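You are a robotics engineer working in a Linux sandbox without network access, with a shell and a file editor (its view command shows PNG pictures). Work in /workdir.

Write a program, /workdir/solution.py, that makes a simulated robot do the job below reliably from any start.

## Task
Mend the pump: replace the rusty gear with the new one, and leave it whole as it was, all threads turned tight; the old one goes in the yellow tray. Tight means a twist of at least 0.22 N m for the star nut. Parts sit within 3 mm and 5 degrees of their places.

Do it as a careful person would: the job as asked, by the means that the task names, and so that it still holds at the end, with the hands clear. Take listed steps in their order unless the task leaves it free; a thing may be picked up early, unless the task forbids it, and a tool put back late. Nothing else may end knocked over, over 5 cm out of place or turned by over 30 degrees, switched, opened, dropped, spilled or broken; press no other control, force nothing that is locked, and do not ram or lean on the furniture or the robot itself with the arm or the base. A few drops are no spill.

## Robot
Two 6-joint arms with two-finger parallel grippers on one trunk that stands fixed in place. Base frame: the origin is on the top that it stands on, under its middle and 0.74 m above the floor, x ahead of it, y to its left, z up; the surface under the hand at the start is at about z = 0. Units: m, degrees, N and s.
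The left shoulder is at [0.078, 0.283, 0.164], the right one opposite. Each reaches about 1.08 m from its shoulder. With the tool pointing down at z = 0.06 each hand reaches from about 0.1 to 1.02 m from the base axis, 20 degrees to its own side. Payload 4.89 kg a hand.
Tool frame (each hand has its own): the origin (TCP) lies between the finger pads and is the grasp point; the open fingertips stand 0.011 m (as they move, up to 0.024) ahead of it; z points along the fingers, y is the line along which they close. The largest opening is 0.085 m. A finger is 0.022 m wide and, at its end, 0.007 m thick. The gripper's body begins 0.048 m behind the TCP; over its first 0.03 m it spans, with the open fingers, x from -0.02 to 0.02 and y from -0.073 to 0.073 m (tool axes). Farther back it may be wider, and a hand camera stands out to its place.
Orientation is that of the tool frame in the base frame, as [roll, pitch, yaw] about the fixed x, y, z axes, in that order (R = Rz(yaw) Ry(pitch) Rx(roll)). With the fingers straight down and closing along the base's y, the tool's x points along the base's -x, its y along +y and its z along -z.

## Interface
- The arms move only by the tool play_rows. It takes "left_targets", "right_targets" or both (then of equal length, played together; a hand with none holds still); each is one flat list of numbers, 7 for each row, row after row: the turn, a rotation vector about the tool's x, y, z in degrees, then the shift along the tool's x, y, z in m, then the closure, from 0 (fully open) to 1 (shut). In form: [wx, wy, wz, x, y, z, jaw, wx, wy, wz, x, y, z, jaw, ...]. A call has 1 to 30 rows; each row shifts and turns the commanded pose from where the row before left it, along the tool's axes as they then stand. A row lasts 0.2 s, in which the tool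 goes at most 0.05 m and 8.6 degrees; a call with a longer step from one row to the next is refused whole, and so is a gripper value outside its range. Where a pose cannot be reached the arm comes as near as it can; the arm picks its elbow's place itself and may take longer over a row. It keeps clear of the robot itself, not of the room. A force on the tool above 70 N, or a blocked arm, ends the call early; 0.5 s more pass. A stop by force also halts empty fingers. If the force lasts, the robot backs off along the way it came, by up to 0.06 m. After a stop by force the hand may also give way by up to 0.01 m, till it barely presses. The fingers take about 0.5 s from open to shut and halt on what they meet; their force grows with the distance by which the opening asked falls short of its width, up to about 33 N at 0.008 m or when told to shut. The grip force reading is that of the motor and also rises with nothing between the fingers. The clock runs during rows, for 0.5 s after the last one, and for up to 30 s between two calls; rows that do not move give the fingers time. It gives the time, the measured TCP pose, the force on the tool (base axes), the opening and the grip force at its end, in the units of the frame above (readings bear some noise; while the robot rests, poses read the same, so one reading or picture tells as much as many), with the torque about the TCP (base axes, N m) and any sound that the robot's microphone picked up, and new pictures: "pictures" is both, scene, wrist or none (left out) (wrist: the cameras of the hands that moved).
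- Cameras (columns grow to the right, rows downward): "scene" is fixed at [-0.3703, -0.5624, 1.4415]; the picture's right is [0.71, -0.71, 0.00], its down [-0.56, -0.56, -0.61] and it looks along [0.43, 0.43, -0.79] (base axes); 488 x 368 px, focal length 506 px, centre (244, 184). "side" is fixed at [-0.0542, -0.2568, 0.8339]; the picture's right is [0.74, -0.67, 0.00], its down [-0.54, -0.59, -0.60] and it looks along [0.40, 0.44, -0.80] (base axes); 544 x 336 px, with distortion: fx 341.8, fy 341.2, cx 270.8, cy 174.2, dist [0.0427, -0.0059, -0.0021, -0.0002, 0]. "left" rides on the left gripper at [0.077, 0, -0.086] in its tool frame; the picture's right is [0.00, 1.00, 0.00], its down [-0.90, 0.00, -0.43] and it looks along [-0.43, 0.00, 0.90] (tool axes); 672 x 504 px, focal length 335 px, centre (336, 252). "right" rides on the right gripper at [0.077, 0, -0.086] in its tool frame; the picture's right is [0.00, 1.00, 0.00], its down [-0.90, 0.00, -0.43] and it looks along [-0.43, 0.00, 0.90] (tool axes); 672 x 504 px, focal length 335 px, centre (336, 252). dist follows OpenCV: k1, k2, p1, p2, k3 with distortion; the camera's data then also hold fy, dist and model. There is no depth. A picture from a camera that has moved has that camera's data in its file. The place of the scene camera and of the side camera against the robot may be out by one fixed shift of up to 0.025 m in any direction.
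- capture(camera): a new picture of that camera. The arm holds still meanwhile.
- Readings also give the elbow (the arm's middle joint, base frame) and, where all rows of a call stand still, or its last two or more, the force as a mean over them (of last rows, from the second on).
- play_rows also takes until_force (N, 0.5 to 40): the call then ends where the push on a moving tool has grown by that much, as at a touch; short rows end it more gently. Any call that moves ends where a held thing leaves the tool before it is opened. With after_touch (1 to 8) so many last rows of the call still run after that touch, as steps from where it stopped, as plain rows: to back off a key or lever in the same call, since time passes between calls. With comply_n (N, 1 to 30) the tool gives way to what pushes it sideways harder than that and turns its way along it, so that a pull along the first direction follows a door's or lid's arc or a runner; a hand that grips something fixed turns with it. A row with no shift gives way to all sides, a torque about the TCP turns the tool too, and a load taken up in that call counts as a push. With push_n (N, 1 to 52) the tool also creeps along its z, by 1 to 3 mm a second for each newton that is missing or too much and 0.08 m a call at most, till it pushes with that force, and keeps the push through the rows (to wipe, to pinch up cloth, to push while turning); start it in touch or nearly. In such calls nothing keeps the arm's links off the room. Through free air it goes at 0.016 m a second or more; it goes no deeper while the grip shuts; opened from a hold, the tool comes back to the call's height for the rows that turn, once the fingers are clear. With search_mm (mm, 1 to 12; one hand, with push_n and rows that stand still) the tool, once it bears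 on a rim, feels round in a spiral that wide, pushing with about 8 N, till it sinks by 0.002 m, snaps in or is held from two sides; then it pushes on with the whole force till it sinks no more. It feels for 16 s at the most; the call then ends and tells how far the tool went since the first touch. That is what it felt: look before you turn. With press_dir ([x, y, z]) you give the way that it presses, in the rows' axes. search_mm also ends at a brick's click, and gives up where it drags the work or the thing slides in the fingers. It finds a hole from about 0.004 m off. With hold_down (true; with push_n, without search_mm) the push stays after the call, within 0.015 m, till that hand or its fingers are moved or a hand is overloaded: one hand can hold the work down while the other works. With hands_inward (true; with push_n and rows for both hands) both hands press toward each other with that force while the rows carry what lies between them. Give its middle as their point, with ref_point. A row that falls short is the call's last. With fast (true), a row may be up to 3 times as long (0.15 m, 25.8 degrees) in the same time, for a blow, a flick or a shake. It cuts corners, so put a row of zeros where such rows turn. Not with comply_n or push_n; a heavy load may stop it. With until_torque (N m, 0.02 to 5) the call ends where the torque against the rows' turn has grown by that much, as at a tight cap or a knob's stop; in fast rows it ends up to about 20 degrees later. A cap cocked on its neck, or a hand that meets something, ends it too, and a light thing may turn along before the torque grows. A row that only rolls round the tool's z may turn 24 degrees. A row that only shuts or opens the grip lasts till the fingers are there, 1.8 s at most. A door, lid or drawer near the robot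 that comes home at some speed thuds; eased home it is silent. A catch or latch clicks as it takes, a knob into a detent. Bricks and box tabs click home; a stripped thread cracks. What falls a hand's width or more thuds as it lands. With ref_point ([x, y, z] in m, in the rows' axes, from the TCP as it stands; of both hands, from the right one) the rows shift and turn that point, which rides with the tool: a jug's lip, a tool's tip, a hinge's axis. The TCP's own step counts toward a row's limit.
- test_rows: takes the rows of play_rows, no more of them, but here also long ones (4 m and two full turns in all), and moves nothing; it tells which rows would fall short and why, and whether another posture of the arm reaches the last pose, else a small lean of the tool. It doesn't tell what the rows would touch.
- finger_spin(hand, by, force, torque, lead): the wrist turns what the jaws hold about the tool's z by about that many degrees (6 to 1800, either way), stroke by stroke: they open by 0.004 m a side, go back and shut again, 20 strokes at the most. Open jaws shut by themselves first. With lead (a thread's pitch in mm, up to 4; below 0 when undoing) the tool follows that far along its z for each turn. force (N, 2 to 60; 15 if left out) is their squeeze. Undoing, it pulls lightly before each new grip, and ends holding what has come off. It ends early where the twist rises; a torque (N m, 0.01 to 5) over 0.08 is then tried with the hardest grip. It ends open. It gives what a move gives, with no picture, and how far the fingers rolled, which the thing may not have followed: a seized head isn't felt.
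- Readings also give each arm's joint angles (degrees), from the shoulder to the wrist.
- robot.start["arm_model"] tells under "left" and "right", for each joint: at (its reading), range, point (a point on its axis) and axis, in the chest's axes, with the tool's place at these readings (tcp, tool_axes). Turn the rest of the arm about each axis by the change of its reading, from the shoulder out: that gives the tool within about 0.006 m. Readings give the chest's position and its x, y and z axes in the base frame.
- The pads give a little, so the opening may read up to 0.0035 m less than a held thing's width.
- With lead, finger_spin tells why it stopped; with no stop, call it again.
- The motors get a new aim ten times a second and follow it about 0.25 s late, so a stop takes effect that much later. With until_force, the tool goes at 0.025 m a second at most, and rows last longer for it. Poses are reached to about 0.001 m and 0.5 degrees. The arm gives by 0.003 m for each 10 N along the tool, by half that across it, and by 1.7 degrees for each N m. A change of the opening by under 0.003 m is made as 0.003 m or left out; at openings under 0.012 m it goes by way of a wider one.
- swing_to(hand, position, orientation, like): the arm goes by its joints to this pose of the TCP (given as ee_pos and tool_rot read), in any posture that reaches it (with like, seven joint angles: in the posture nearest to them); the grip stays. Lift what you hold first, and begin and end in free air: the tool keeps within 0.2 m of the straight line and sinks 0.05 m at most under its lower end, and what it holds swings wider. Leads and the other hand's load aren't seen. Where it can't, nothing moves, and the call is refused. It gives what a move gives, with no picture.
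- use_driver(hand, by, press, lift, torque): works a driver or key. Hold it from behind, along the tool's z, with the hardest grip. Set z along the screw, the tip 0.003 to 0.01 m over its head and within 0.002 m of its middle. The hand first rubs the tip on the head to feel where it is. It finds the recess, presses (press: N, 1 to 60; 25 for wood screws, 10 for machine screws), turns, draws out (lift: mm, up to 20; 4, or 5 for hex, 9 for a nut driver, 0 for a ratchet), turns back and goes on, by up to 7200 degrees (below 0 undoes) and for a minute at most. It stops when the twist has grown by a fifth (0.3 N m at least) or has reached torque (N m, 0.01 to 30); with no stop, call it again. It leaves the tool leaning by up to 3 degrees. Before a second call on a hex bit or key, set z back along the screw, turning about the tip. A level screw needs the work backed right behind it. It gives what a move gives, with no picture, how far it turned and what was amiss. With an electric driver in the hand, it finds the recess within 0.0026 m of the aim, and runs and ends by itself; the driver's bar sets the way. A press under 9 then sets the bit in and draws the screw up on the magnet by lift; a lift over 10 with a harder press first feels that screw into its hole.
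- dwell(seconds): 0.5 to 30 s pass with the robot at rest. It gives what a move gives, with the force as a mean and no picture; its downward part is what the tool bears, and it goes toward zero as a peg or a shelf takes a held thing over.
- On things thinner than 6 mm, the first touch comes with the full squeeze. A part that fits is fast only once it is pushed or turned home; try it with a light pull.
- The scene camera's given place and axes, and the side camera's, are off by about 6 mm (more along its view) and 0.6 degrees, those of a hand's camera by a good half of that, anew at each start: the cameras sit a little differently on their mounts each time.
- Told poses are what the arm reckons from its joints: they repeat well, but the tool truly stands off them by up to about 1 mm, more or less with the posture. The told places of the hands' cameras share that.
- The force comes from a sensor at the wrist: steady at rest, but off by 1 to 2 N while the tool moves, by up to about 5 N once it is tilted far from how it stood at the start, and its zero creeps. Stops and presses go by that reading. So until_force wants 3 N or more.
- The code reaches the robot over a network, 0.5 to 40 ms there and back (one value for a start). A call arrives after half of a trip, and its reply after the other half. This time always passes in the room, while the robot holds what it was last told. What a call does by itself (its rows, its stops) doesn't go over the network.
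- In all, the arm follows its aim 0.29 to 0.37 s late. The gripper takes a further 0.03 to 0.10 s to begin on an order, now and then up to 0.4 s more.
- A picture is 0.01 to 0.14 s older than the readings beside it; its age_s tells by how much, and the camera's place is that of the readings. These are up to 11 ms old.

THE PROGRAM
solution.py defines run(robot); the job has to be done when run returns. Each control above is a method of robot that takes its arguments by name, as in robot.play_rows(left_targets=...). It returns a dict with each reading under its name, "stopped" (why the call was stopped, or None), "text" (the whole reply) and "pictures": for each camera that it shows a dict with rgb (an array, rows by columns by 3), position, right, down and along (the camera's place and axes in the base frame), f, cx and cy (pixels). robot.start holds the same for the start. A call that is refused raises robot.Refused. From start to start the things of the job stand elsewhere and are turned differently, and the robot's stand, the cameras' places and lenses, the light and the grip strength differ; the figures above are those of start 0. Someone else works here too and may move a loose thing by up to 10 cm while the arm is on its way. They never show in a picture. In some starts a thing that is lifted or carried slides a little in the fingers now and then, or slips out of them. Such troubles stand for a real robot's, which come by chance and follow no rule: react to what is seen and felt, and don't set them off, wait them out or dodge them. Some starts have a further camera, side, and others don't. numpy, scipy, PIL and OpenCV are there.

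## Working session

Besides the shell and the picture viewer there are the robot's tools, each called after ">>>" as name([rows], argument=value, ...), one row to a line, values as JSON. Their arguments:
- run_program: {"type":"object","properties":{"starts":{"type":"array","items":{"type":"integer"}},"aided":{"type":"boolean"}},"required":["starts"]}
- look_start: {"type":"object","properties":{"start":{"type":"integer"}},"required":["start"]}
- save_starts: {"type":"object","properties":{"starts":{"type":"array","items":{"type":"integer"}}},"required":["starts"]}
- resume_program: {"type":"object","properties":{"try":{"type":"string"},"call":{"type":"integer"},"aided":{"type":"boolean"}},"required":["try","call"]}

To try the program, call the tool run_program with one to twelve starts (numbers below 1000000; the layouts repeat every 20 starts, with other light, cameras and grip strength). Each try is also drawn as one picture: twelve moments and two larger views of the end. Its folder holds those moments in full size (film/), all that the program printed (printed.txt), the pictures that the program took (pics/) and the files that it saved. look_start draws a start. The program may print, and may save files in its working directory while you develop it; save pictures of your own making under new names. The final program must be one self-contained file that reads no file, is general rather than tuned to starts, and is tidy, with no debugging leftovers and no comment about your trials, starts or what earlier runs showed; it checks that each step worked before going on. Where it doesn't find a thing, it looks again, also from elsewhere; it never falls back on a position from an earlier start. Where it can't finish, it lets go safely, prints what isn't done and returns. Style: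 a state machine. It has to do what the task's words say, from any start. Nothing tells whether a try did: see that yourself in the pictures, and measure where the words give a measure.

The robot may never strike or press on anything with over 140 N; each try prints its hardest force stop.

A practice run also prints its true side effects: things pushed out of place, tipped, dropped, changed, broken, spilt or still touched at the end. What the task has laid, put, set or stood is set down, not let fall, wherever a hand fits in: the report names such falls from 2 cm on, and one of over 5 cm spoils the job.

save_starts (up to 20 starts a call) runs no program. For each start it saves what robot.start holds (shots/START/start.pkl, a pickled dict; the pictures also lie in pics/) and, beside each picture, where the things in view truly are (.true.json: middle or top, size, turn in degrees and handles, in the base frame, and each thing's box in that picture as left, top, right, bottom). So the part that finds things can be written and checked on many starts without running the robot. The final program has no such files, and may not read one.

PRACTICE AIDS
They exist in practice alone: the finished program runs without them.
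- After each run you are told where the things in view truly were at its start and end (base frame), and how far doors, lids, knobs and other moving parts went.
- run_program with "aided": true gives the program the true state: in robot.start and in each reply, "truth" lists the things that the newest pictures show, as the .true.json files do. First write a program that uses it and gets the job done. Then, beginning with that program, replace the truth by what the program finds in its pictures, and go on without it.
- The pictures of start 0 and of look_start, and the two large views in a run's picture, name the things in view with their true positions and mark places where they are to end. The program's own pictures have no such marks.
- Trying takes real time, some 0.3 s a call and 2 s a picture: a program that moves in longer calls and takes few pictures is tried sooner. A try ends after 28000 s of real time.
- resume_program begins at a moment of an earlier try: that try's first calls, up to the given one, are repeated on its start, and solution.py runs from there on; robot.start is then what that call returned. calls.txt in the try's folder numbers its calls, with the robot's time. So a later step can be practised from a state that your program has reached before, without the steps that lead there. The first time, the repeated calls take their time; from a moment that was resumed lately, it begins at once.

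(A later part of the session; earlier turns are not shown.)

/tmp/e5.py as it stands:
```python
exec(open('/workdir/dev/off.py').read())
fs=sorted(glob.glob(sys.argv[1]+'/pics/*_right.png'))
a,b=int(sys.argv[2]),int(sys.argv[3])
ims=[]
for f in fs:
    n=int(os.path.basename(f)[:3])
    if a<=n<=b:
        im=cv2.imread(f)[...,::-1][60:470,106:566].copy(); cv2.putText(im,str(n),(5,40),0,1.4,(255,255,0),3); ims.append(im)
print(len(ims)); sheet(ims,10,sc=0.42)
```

>>> run_program(starts=[182,188,193,196,199], aided=false)

```text
start 182: the program ran to its end; ended at 801 s after 444 calls; force stops 0; side effects: none; picture: runs/047_start182/film.png
truly, at the start (base frame, m): drive gear middle [0.195, 0.168, 0.063], turned -90.0 degrees; new gear middle [0.05, 0.134, 0.02], turned 25.0 degrees; bearing plate middle [0.195, 0.15, 0.055], turned -90.0 degrees; pump cover middle [0.195, 0.15, 0.069], turned -90.0 degrees; star nut middle [0.195, 0.201, 0.089], turned -90.0 degrees; star nut middle [0.195, 0.099, 0.089], turned -90.0 degrees; yellow tray top [0.215, -0.21, 0.004], turned -90.0 degrees; leaflet middle [0.436, 0.271, 0.133], turned -98.0 degrees; repair tool box lid middle [0.539, -0.28, 0.167], turned to -0.0 degrees (shut 0.0, open 105.0); worn parts tray middle [0.215, -0.21, 0.013], turned -90.0 degrees
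truly, at the end (base frame, m): drive gear middle [0.195, 0.168, 0.063], turned -90.0 degrees; new gear middle [0.195, 0.132, 0.05], turned -15.0 degrees; bearing plate middle [0.195, 0.15, 0.055], turned -90.0 degrees; pump cover middle [0.195, 0.15, 0.069], turned -90.0 degrees; star nut middle [0.195, 0.201, 0.089], turned -118.0 degrees; star nut middle [0.195, 0.099, 0.089], turned -123.0 degrees; rusty gear middle [0.214, -0.21, 0.024], turned -75.0 degrees; yellow tray top [0.215, -0.21, 0.004], turned -90.0 degrees; worn parts tray middle [0.215, -0.21, 0.013], turned -90.0 degrees; repair tool box lid middle [0.539, -0.28, 0.167], turned to -0.0 degrees (shut 0.0, open 105.0); repair tool box middle [0.54, -0.28, 0.062], turned -90.0 degrees
truly, parts that move: repair tool box lid turns from 0 (shut) to 105 (open) degrees: -0 at the start, -0 to -0 on the way, -0 at the end
The pump is mended and the rusty gear is in the tray.

start 188: the program ran to its end; ended at 821 s after 456 calls; force stops 0; side effects: none; picture: runs/047_start188/film.png
truly, at the start (base frame, m): drive gear middle [0.295, 0.168, 0.063], turned -90.0 degrees; new gear middle [0.163, 0.058, 0.02], turned -17.0 degrees; bearing plate middle [0.295, 0.15, 0.055], turned -90.0 degrees; pump cover middle [0.295, 0.15, 0.069], turned -90.0 degrees; star nut middle [0.295, 0.201, 0.089], turned -90.0 degrees; star nut middle [0.295, 0.099, 0.089], turned -90.0 degrees; yellow tray top [0.315, -0.21, 0.004], turned -90.0 degrees; leaflet middle [0.506, 0.219, 0.133], turned -110.0 degrees; repair tool box lid middle [0.639, -0.28, 0.167], turned to -0.0 degrees (shut 0.0, open 105.0); worn parts tray middle [0.315, -0.21, 0.013], turned -90.0 degrees; repair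 tool box middle [0.64, -0.28, 0.062], turned -90.0 degrees
truly, at the end (base frame, m): drive gear middle [0.295, 0.168, 0.063], turned -91.0 degrees; bearing plate middle [0.295, 0.15, 0.055], turned -90.0 degrees; pump cover middle [0.295, 0.15, 0.069], turned -90.0 degrees; star nut middle [0.295, 0.201, 0.089], turned 59.0 degrees; star nut middle [0.295, 0.099, 0.089], turned -118.0 degrees; rusty gear middle [0.314, -0.211, 0.024], turned -75.0 degrees; yellow tray top [0.315, -0.21, 0.004], turned -90.0 degrees; worn parts tray middle [0.315, -0.21, 0.013], turned -90.0 degrees; repair tool box lid middle [0.639, -0.28, 0.167], turned to -0.0 degrees (shut 0.0, open 105.0); repair tool box middle [0.64, -0.28, 0.062], turned -90.0 degrees
truly, parts that move: repair tool box lid turns from 0 (shut) to 105 (open) degrees: -0 at the start, -0 to -0 on the way, -0 at the end
The pump is mended and the rusty gear is in the tray.

start 193: the program ran to its end; ended at 828 s after 432 calls; force stops 0; side effects: none; picture: runs/047_start193/film.png
truly, at the start (base frame, m): drive gear middle [0.245, 0.118, 0.063], turned -90.0 degrees; new gear middle [0.144, 0.037, 0.02], turned 105.0 degrees; bearing plate middle [0.245, 0.1, 0.055], turned -90.0 degrees; pump cover middle [0.245, 0.1, 0.069], turned -90.0 degrees; star nut middle [0.245, 0.151, 0.089], turned -90.0 degrees; star nut middle [0.245, 0.049, 0.089], turned -90.0 degrees; yellow tray top [0.265, -0.26, 0.004], turned -90.0 degrees; repair tool box lid middle [0.589, -0.33, 0.167], turned to -0.0 degrees (shut 0.0, open 105.0); leaflet middle [0.522, 0.175, 0.133], turned -91.0 degrees; repair tool box middle [0.59, -0.33, 0.062], turned -90.0 degrees; worn parts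 tray middle [0.265, -0.26, 0.013], turned -90.0 degrees
truly, at the end (base frame, m): drive gear middle [0.245, 0.118, 0.063], turned -93.0 degrees; new gear middle [0.245, 0.082, 0.05], turned 136.0 degrees; bearing plate middle [0.245, 0.1, 0.055], turned -90.0 degrees; pump cover middle [0.245, 0.1, 0.069], turned -90.0 degrees; star nut middle [0.245, 0.151, 0.089], turned -121.0 degrees; star nut middle [0.245, 0.049, 0.089], turned 53.0 degrees; rusty gear middle [0.264, -0.259, 0.024], turned -75.0 degrees; yellow tray top [0.265, -0.26, 0.004], turned -90.0 degrees; worn parts tray middle [0.265, -0.26, 0.013], turned -90.0 degrees; repair tool box lid middle [0.589, -0.33, 0.167], turned to -0.0 degrees (shut 0.0, open 105.0); repair tool box middle [0.59, -0.33, 0.062], turned -90.0 degrees
truly, parts that move: repair tool box lid turns from 0 (shut) to 105 (open) degrees: -0 at the start, -0 to -0 on the way, -0 at the end
The pump is mended and the rusty gear is in the tray.

start 196: the program ran to its end; ended at 854 s after 444 calls; force stops 0; side effects: none; picture: runs/047_start196/film.png
truly, at the start (base frame, m): drive gear middle [0.195, 0.168, 0.063], turned -90.0 degrees; new gear middle [0.265, -0.014, 0.02], turned 123.0 degrees; bearing plate middle [0.195, 0.15, 0.055], turned -90.0 degrees; pump cover middle [0.195, 0.15, 0.069], turned -90.0 degrees; star nut middle [0.195, 0.201, 0.089], turned -90.0 degrees; star nut middle [0.195, 0.099, 0.089], turned -90.0 degrees; yellow tray top [0.215, -0.21, 0.004], turned -90.0 degrees; leaflet middle [0.457, 0.265, 0.133], turned -82.0 degrees; repair tool box lid middle [0.539, -0.28, 0.167], turned to -0.0 degrees (shut 0.0, open 105.0); worn parts tray middle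 [0.215, -0.21, 0.013], turned -90.0 degrees; repair tool box middle [0.54, -0.28, 0.062], turned -90.0 degrees
truly, at the end (base frame, m): drive gear middle [0.195, 0.168, 0.063], turned -90.0 degrees; new gear middle [0.195, 0.132, 0.05], turned 135.0 degrees; bearing plate middle [0.195, 0.15, 0.055], turned -90.0 degrees; pump cover middle [0.195, 0.15, 0.069], turned -90.0 degrees; star nut middle [0.195, 0.201, 0.089], turned 58.0 degrees; star nut middle [0.195, 0.099, 0.089], turned 59.0 degrees; rusty gear middle [0.214, -0.209, 0.024], turned -75.0 degrees; yellow tray top [0.215, -0.21, 0.004], turned -90.0 degrees; worn parts tray middle [0.215, -0.21, 0.013], turned -90.0 degrees; repair tool box lid middle [0.539, -0.28, 0.167], turned to -0.0 degrees (shut 0.0, open 105.0); repair tool box middle [0.54, -0.28, 0.062], turned -90.0 degrees
truly, parts that move: repair tool box lid turns from 0 (shut) to 105 (open) degrees: -0 at the start, -0 to -0 on the way, -0 at the end
The pump is mended and the rusty gear is in the tray.

start 199: the program ran to its end; ended at 819 s after 439 calls; force stops 0; side effects: none; picture: runs/047_start199/film.png
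truly, at the start (base frame, m): drive gear middle [0.245, 0.118, 0.063], turned -90.0 degrees; new gear middle [0.144, 0.004, 0.02], turned -122.0 degrees; bearing plate middle [0.245, 0.1, 0.055], turned -90.0 degrees; pump cover middle [0.245, 0.1, 0.069], turned -90.0 degrees; star nut middle [0.245, 0.151, 0.089], turned -90.0 degrees; star nut middle [0.245, 0.049, 0.089], turned -90.0 degrees; yellow tray top [0.265, -0.26, 0.004], turned -90.0 degrees; repair tool box lid middle [0.589, -0.33, 0.167], turned to -0.0 degrees (shut 0.0, open 105.0); leaflet middle [0.43, 0.169, 0.133], turned -82.0 degrees; repair tool box middle [0.59, -0.33, 0.062], turned -90.0 degrees
truly, at the end (base frame, m): drive gear middle [0.245, 0.118, 0.063], turned -92.0 degrees; new gear middle [0.245, 0.082, 0.05], turned -135.0 degrees; bearing plate middle [0.245, 0.1, 0.055], turned -90.0 degrees; pump cover middle [0.245, 0.1, 0.069], turned -90.0 degrees; star nut middle [0.245, 0.151, 0.089], turned 60.0 degrees; star nut middle [0.245, 0.049, 0.089], turned 56.0 degrees; rusty gear middle [0.264, -0.261, 0.024], turned -75.0 degrees; yellow tray top [0.265, -0.26, 0.004], turned -90.0 degrees; worn parts tray middle [0.265, -0.26, 0.013], turned -90.0 degrees; repair tool box lid middle [0.589, -0.33, 0.167], turned to -0.0 degrees (shut 0.0, open 105.0); repair tool box middle [0.59, -0.33, 0.062], turned -90.0 degrees
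truly, parts that move: repair tool box lid turns from 0 (shut) to 105 (open) degrees: -0 at the start, -0 to -0 on the way, -0 at the end
The pump is mended and the rusty gear is in the tray.
```

>>> run_program(starts=[201,204,207,210,214,217,218], aided=false)

```text
start 201: the program ran to its end; ended at 985 s after 665 calls; force stops 0; side effects: none; picture: runs/048_start201/film.png
truly, at the start (base frame, m): drive gear middle [0.145, 0.168, 0.063], turned -90.0 degrees; new gear middle [0.175, -0.064, 0.02], turned 48.0 degrees; bearing plate middle [0.145, 0.15, 0.055], turned -90.0 degrees; pump cover middle [0.145, 0.15, 0.069], turned -90.0 degrees; star nut middle [0.145, 0.201, 0.089], turned -90.0 degrees; star nut middle [0.145, 0.099, 0.089], turned -90.0 degrees; yellow tray top [0.165, -0.21, 0.004], turned -90.0 degrees; leaflet middle [0.388, 0.226, 0.133], turned -91.0 degrees; repair tool box lid middle [0.489, -0.28, 0.167], turned to -0.0 degrees (shut 0.0, open 105.0)
truly, at the end (base frame, m): drive gear middle [0.145, 0.168, 0.063], turned -92.0 degrees; new gear middle [0.145, 0.132, 0.05], turned 45.0 degrees; bearing plate middle [0.145, 0.151, 0.055], turned -90.0 degrees; pump cover middle [0.145, 0.151, 0.069], turned -90.0 degrees; star nut middle [0.145, 0.201, 0.089], turned -63.0 degrees; star nut middle [0.145, 0.099, 0.089], turned 174.0 degrees; rusty gear middle [0.166, -0.209, 0.024], turned -75.0 degrees; yellow tray top [0.165, -0.21, 0.004], turned -90.0 degrees; worn parts tray middle [0.165, -0.21, 0.013], turned -90.0 degrees; repair tool box lid middle [0.489, -0.28, 0.167], turned to -0.0 degrees (shut 0.0, open 105.0); repair tool box middle [0.49, -0.28, 0.062], turned -90.0 degrees
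truly, parts that move: repair tool box lid turns from 0 (shut) to 105 (open) degrees: -0 at the start, -0 to -0 on the way, -0 at the end
park: the front star nut slipped out of the fingers
grasp: the front star nut is no longer where it was
offer_nut: the rear star nut slipped out of the fingers
offer_nut: the rear star nut slipped out of the fingers
The pump is mended and the rusty gear is in the tray.

start 204: the program ran to its end; ended at 785 s after 426 calls; force stops 0; side effects: none; picture: runs/048_start204/film.png
truly, at the start (base frame, m): drive gear middle [0.245, 0.118, 0.063], turned -90.0 degrees; new gear middle [0.368, 0.074, 0.02], turned -41.0 degrees; bearing plate middle [0.245, 0.1, 0.055], turned -90.0 degrees; pump cover middle [0.245, 0.1, 0.069], turned -90.0 degrees; star nut middle [0.245, 0.151, 0.089], turned -90.0 degrees; star nut middle [0.245, 0.049, 0.089], turned -90.0 degrees; yellow tray top [0.301, -0.129, 0.004], turned -82.0 degrees; repair tool box lid middle [0.589, -0.33, 0.167], turned to -0.0 degrees (shut 0.0, open 105.0); repair tool box middle [0.59, -0.33, 0.062], turned -90.0 degrees; leaflet middle [0.525, 0.19, 0.133], turned -92.0 degrees; worn parts tray middle [0.301, -0.129, 0.013], turned -82.0 degrees
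truly, at the end (base frame, m): drive gear middle [0.245, 0.118, 0.063], turned -90.0 degrees; new gear middle [0.245, 0.082, 0.05], turned 15.0 degrees; bearing plate middle [0.245, 0.1, 0.055], turned -90.0 degrees; pump cover middle [0.245, 0.1, 0.069], turned -90.0 degrees; star nut middle [0.245, 0.151, 0.089], turned -116.0 degrees; star nut middle [0.245, 0.049, 0.089], turned 59.0 degrees; rusty gear middle [0.299, -0.127, 0.024], turned -75.0 degrees; yellow tray top [0.301, -0.129, 0.004], turned -82.0 degrees; worn parts tray middle [0.301, -0.129, 0.013], turned -82.0 degrees; repair tool box lid middle [0.589, -0.33, 0.167], turned to -0.0 degrees (shut 0.0, open 105.0); repair tool box middle [0.59, -0.33, 0.062], turned -90.0 degrees; leaflet middle [0.525, 0.19, 0.133], turned -92.0 degrees
truly, parts that move: repair tool box lid turns from 0 (shut) to 105 (open) degrees: -0 at the start, -0 to -0 on the way, -0 at the end
The pump is mended and the rusty gear is in the tray.

start 207: the program ran to its end; ended at 785 s after 443 calls; force stops 0; side effects: none; picture: runs/048_start207/film.png
truly, at the start (base frame, m): new gear middle [0.237, 0.123, 0.02], turned -62.0 degrees; bearing plate middle [0.145, 0.1, 0.055], turned -90.0 degrees; pump cover middle [0.145, 0.1, 0.069], turned -90.0 degrees; star nut middle [0.145, 0.151, 0.089], turned -90.0 degrees; star nut middle [0.145, 0.049, 0.089], turned -90.0 degrees; yellow tray top [0.165, -0.26, 0.004], turned -90.0 degrees; leaflet middle [0.436, 0.135, 0.133], turned -86.0 degrees; repair tool box lid middle [0.489, -0.33, 0.167], turned to -0.0 degrees (shut 0.0, open 105.0); repair tool box middle [0.49, -0.33, 0.062], turned -90.0 degrees
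truly, at the end (base frame, m): drive gear middle [0.145, 0.118, 0.063], turned -91.0 degrees; new gear middle [0.145, 0.082, 0.05], turned -15.0 degrees; bearing plate middle [0.145, 0.1, 0.055], turned -90.0 degrees; pump cover middle [0.145, 0.1, 0.069], turned -90.0 degrees; star nut middle [0.145, 0.151, 0.089], turned 61.0 degrees; star nut middle [0.145, 0.049, 0.089], turned 62.0 degrees; rusty gear middle [0.164, -0.256, 0.024], turned -86.0 degrees; yellow tray top [0.165, -0.26, 0.004], turned -90.0 degrees; worn parts tray middle [0.165, -0.26, 0.013], turned -90.0 degrees; repair tool box lid middle [0.489, -0.33, 0.167], turned to -0.0 degrees (shut 0.0, open 105.0); repair tool box middle [0.49, -0.33, 0.062], turned -90.0 degrees
truly, parts that move: repair tool box lid turns from 0 (shut) to 105 (open) degrees: -0 at the start, -0 to -0 on the way, -0 at the end
The pump is mended and the rusty gear is in the tray.

start 210: the program ran to its end; ended at 958 s after 496 calls; force stops 0; side effects: none; picture: runs/048_start210/film.png
truly, at the start (base frame, m): drive gear middle [0.195, 0.068, 0.063], turned -90.0 degrees; new gear middle [0.25, -0.141, 0.02], turned -119.0 degrees; bearing plate middle [0.195, 0.05, 0.055], turned -90.0 degrees; pump cover middle [0.195, 0.05, 0.069], turned -90.0 degrees; star nut middle [0.195, 0.101, 0.089], turned -90.0 degrees; star nut middle [0.195, -0.001, 0.089], turned -90.0 degrees; yellow tray top [0.215, -0.31, 0.004], turned -90.0 degrees; repair tool box lid middle [0.539, -0.38, 0.167], turned to -0.0 degrees (shut 0.0, open 105.0); leaflet middle [0.457, 0.101, 0.133], turned -89.0 degrees; repair tool box middle [0.54, -0.38, 0.062], turned -90.0 degrees
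truly, at the end (base frame, m): drive gear middle [0.195, 0.068, 0.063], turned -90.0 degrees; new gear middle [0.195, 0.032, 0.05], turned -104.0 degrees; bearing plate middle [0.195, 0.05, 0.055], turned -90.0 degrees; pump cover middle [0.195, 0.05, 0.069], turned -90.0 degrees; star nut middle [0.195, 0.101, 0.089], turned 64.0 degrees; star nut middle [0.195, -0.001, 0.089], turned 176.0 degrees; rusty gear middle [0.219, -0.313, 0.024], turned -80.0 degrees; yellow tray top [0.215, -0.31, 0.004], turned -90.0 degrees; worn parts tray middle [0.215, -0.31, 0.013], turned -90.0 degrees; repair tool box lid middle [0.539, -0.38, 0.167], turned to -0.0 degrees (shut 0.0, open 105.0); repair tool box middle [0.54, -0.38, 0.062], turned -90.0 degrees
truly, parts that move: repair tool box lid turns from 0 (shut) to 105 (open) degrees: -0 at the start, -0 to -0 on the way, -0 at the end
offer_nut: the front star nut slipped out of the fingers
recover: the front star nut slipped out of the fingers
The pump is mended and the rusty gear is in the tray.

start 214: the program ran to its end; ended at 760 s after 423 calls; force stops 0; side effects: none; picture: runs/048_start214/film.png
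truly, at the start (base frame, m): new gear middle [0.093, -0.044, 0.02], turned 167.0 degrees; bearing plate middle [0.245, 0.1, 0.055], turned -90.0 degrees; pump cover middle [0.245, 0.1, 0.069], turned -90.0 degrees; star nut middle [0.245, 0.151, 0.089], turned -90.0 degrees; star nut middle [0.245, 0.049, 0.089], turned -90.0 degrees; yellow tray top [0.283, -0.158, 0.004], turned 76.0 degrees; repair tool box lid middle [0.589, -0.33, 0.167], turned to -0.0 degrees (shut 0.0, open 105.0); repair tool box middle [0.59, -0.33, 0.062], turned -90.0 degrees; leaflet middle [0.483, 0.118, 0.133], turned -89.0 degrees; worn parts tray middle [0.283, -0.158, 0.013], turned 76.0 degrees
truly, at the end (base frame, m): drive gear middle [0.245, 0.118, 0.063], turned -90.0 degrees; new gear middle [0.245, 0.082, 0.05], turned 135.0 degrees; bearing plate middle [0.245, 0.1, 0.055], turned -90.0 degrees; pump cover middle [0.245, 0.1, 0.069], turned -90.0 degrees; star nut middle [0.245, 0.151, 0.089], turned -120.0 degrees; star nut middle [0.245, 0.049, 0.089], turned -122.0 degrees; rusty gear middle [0.282, -0.158, 0.024], turned -76.0 degrees; yellow tray top [0.283, -0.158, 0.004], turned 76.0 degrees; worn parts tray middle [0.283, -0.158, 0.013], turned 76.0 degrees; repair tool box lid middle [0.589, -0.33, 0.167], turned to -0.0 degrees (shut 0.0, open 105.0); leaflet middle [0.483, 0.118, 0.133], turned -89.0 degrees; repair tool box middle [0.59, -0.33, 0.062], turned -90.0 degrees
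truly, parts that move: repair tool box lid turns from 0 (shut) to 105 (open) degrees: -0 at the start, -0 to -0 on the way, -0 at the end
The pump is mended and the rusty gear is in the tray.

start 217: the program ran to its end; ended at 809 s after 501 calls; force stops 0; side effects: none; picture: runs/048_start217/film.png
truly, at the start (base frame, m): drive gear middle [0.145, 0.168, 0.063], turned -90.0 degrees; new gear middle [-0.009, -0.097, 0.02], turned -178.0 degrees; bearing plate middle [0.145, 0.15, 0.055], turned -90.0 degrees; pump cover middle [0.145, 0.15, 0.069], turned -90.0 degrees; star nut middle [0.145, 0.201, 0.089], turned -90.0 degrees; star nut middle [0.145, 0.099, 0.089], turned -90.0 degrees; yellow tray top [0.165, -0.21, 0.004], turned -90.0 degrees; leaflet middle [0.403, 0.238, 0.133], turned -76.0 degrees; repair tool box lid middle [0.489, -0.28, 0.167], turned to -0.0 degrees (shut 0.0, open 105.0); repair tool box middle [0.49, -0.28, 0.062], turned -90.0 degrees
truly, at the end (base frame, m): drive gear middle [0.145, 0.168, 0.063], turned -91.0 degrees; new gear middle [0.145, 0.132, 0.05], turned -165.0 degrees; bearing plate middle [0.145, 0.149, 0.055], turned -90.0 degrees; pump cover middle [0.145, 0.15, 0.069], turned -90.0 degrees; star nut middle [0.145, 0.201, 0.089], turned 59.0 degrees; star nut middle [0.145, 0.099, 0.089], turned -119.0 degrees; rusty gear middle [0.188, -0.188, 0.024], turned -75.0 degrees; yellow tray top [0.165, -0.21, 0.004], turned -90.0 degrees; worn parts tray middle [0.165, -0.21, 0.013], turned -90.0 degrees; repair tool box lid middle [0.489, -0.28, 0.167], turned to -0.0 degrees (shut 0.0, open 105.0); repair tool box middle [0.49, -0.28, 0.062], turned -90.0 degrees
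truly, parts that move: repair tool box lid turns from 0 (shut) to 105 (open) degrees: -0 at the start, -0 to -0 on the way, -0 at the end
The pump is mended and the rusty gear is in the tray.

start 218: the program ran to its end; ended at 840 s after 453 calls; force stops 0; side effects: none; picture: runs/048_start218/film.png
truly, at the start (base frame, m): drive gear middle [0.245, 0.118, 0.063], turned -90.0 degrees; new gear middle [0.21, 0.214, 0.02], turned 141.0 degrees; bearing plate middle [0.245, 0.1, 0.055], turned -90.0 degrees; pump cover middle [0.245, 0.1, 0.069], turned -90.0 degrees; star nut middle [0.245, 0.151, 0.089], turned -90.0 degrees; star nut middle [0.245, 0.049, 0.089], turned -90.0 degrees; yellow tray top [0.265, -0.26, 0.004], turned -90.0 degrees; leaflet middle [0.509, 0.238, 0.133], turned -91.0 degrees; repair tool box lid middle [0.589, -0.33, 0.167], turned to -0.0 degrees (shut 0.0, open 105.0); repair tool box middle [0.59, -0.33, 0.062], turned -90.0 degrees; worn parts tray middle [0.265, -0.26, 0.013], turned -90.0 degrees
truly, at the end (base frame, m): drive gear middle [0.245, 0.118, 0.063], turned -91.0 degrees; new gear middle [0.245, 0.082, 0.05], turned 135.0 degrees; bearing plate middle [0.245, 0.1, 0.055], turned -90.0 degrees; pump cover middle [0.245, 0.1, 0.069], turned -90.0 degrees; star nut middle [0.245, 0.151, 0.089], turned -116.0 degrees; star nut middle [0.245, 0.049, 0.089], turned -125.0 degrees; rusty gear middle [0.265, -0.26, 0.024], turned -75.0 degrees; yellow tray top [0.265, -0.26, 0.004], turned -90.0 degrees; worn parts tray middle [0.265, -0.26, 0.013], turned -90.0 degrees; repair tool box lid middle [0.589, -0.33, 0.167], turned to -0.0 degrees (shut 0.0, open 105.0); repair tool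 box middle [0.59, -0.33, 0.062], turned -90.0 degrees
truly, parts that move: repair tool box lid turns from 0 (shut) to 105 (open) degrees: -0 at the start, -0 to -0 on the way, -0 at the end
park: the cover slipped out of the fingers
grasp: the rear star nut is no longer where it was
The pump is mended and the rusty gear is in the tray.
```

```bash
cd /workdir; for r in runs/04[78]_*; do cmp solution.py $r/solution.py || echo DIFF $r; done; cat runs/04[78]_*/printed.txt | sort | uniq -c; cat > /tmp/e10.py <<'E'
import glob,json,cv2,numpy as np,os
ims=[[],[],[]]
for r in sorted(glob.glob('/workdir/runs/04[78]_*')):
    fs=sorted(glob.glob(r+'/pics/*_right.png'))
    for row,f,box in ((0,fs[-3],(slice(60,360),slice(186,486))),(1,fs[-1],(slice(60,360),slice(186,486)))):
        im=cv2.imread(f)[box].copy(); cv2.putText(im,r[-3:],(5,25),0,0.8,(0,255,255),2); ims[row].append(im)
rows=[np.hstack(ims[k][a:a+6]) for a in (0,6) for k in (0,1)]
cv2.imwrite('/workdir/v/m.png',np.vstack(rows))
E
python3 /tmp/e10.py
```

```text
     12 The pump is mended and the rusty gear is in the tray.
      1 grasp: the front star nut is no longer where it was
      1 grasp: the rear star nut is no longer where it was
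      1 offer_nut: the front star nut slipped out of the fingers
      2 offer_nut: the rear star nut slipped out of the fingers
      1 park: the cover slipped out of the fingers
      1 park: the front star nut slipped out of the fingers
      1 recover: the front star nut slipped out of the fingers
```

View /workdir/v/m.png

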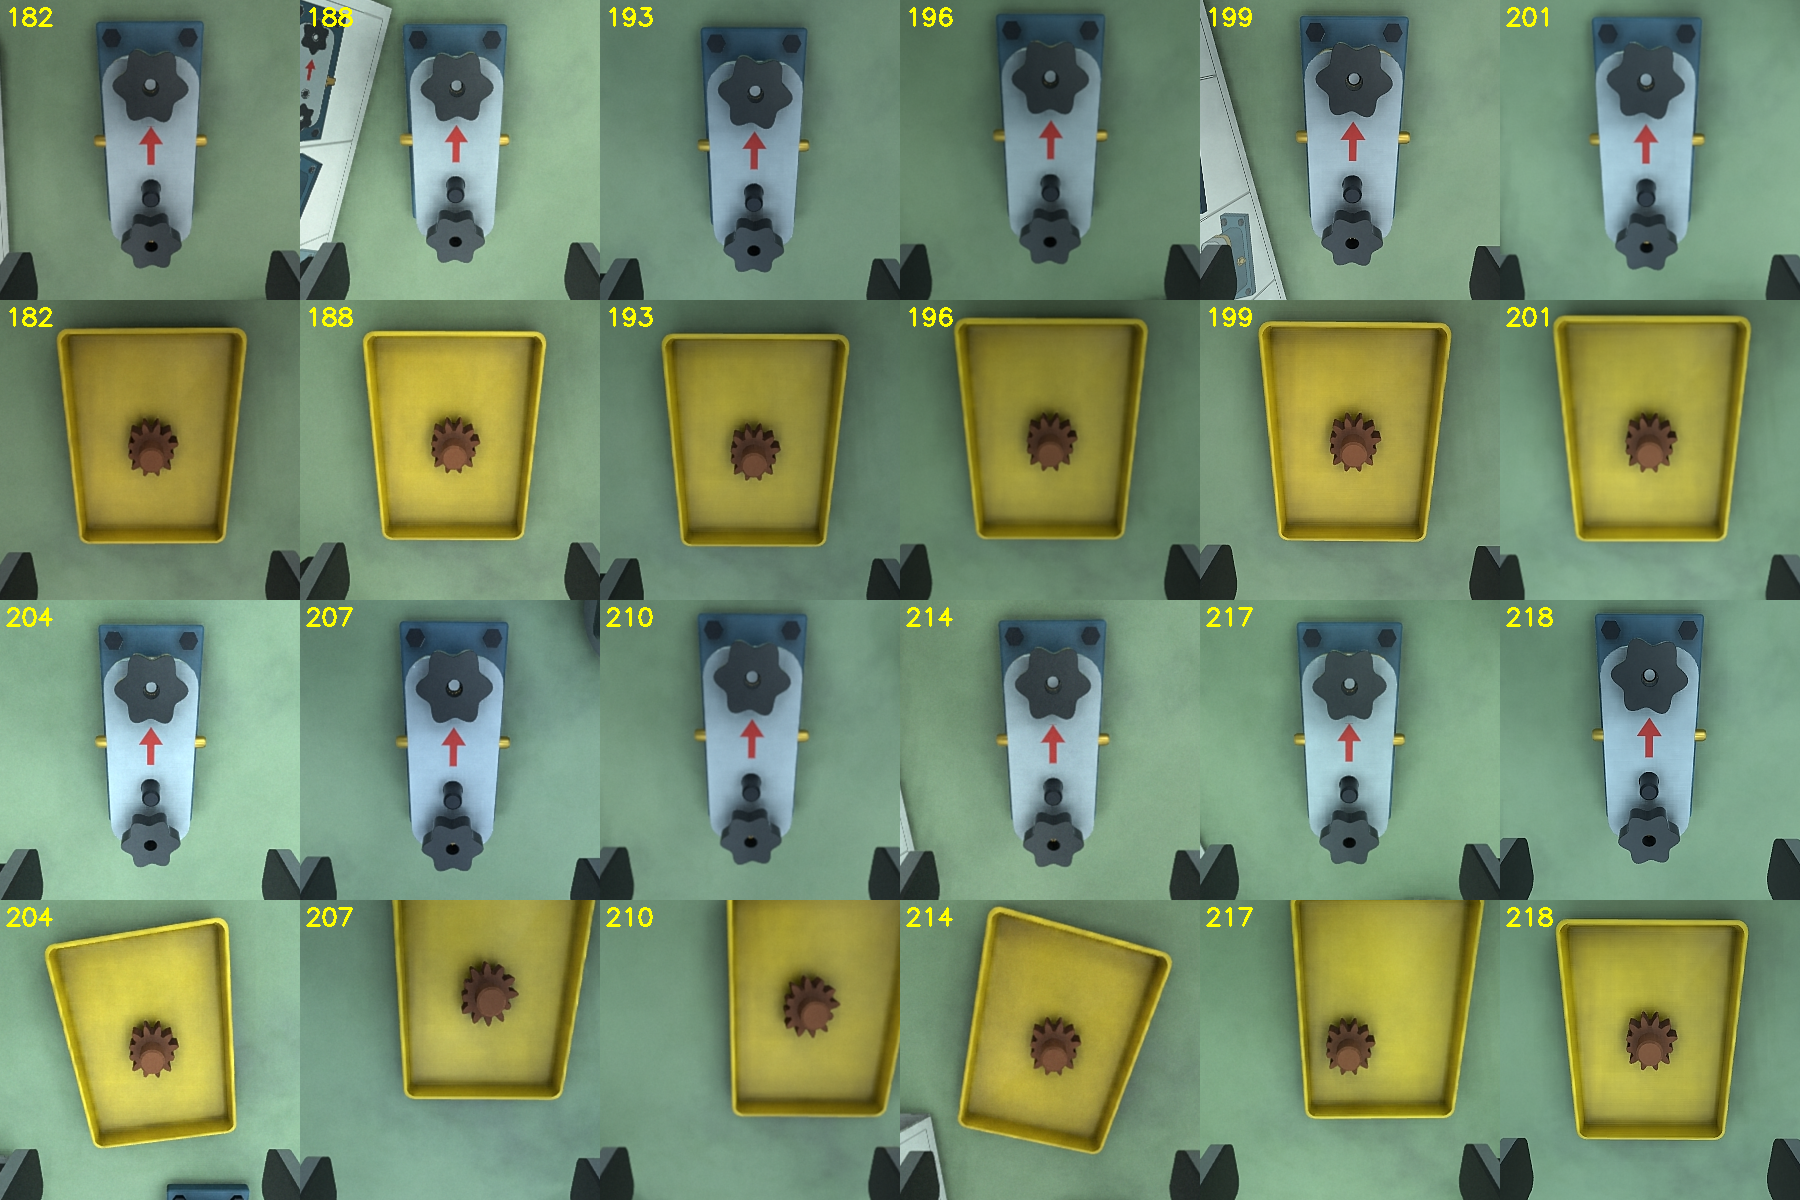

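```bash
cd /workdir; python3 /tmp/e5.py runs/047_start188 240 330
```

```text
25
```

View /workdir/v/m.png

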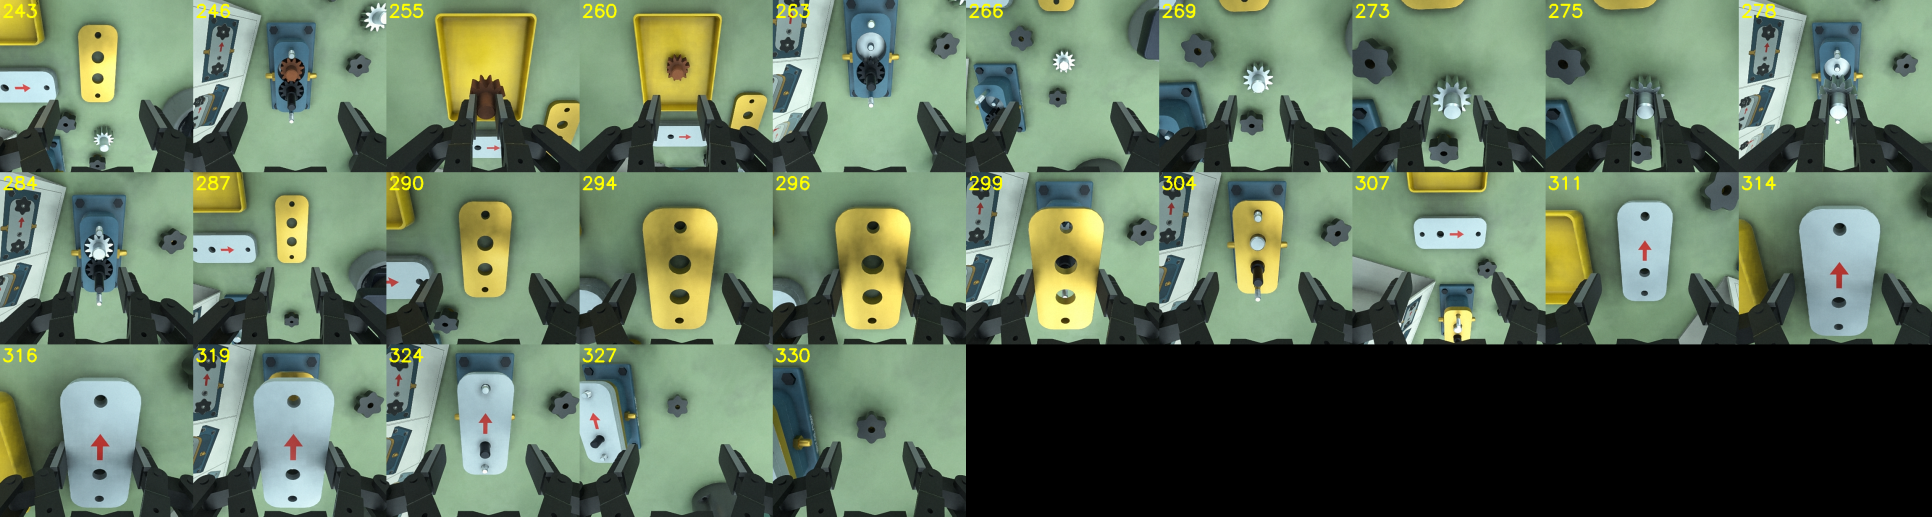

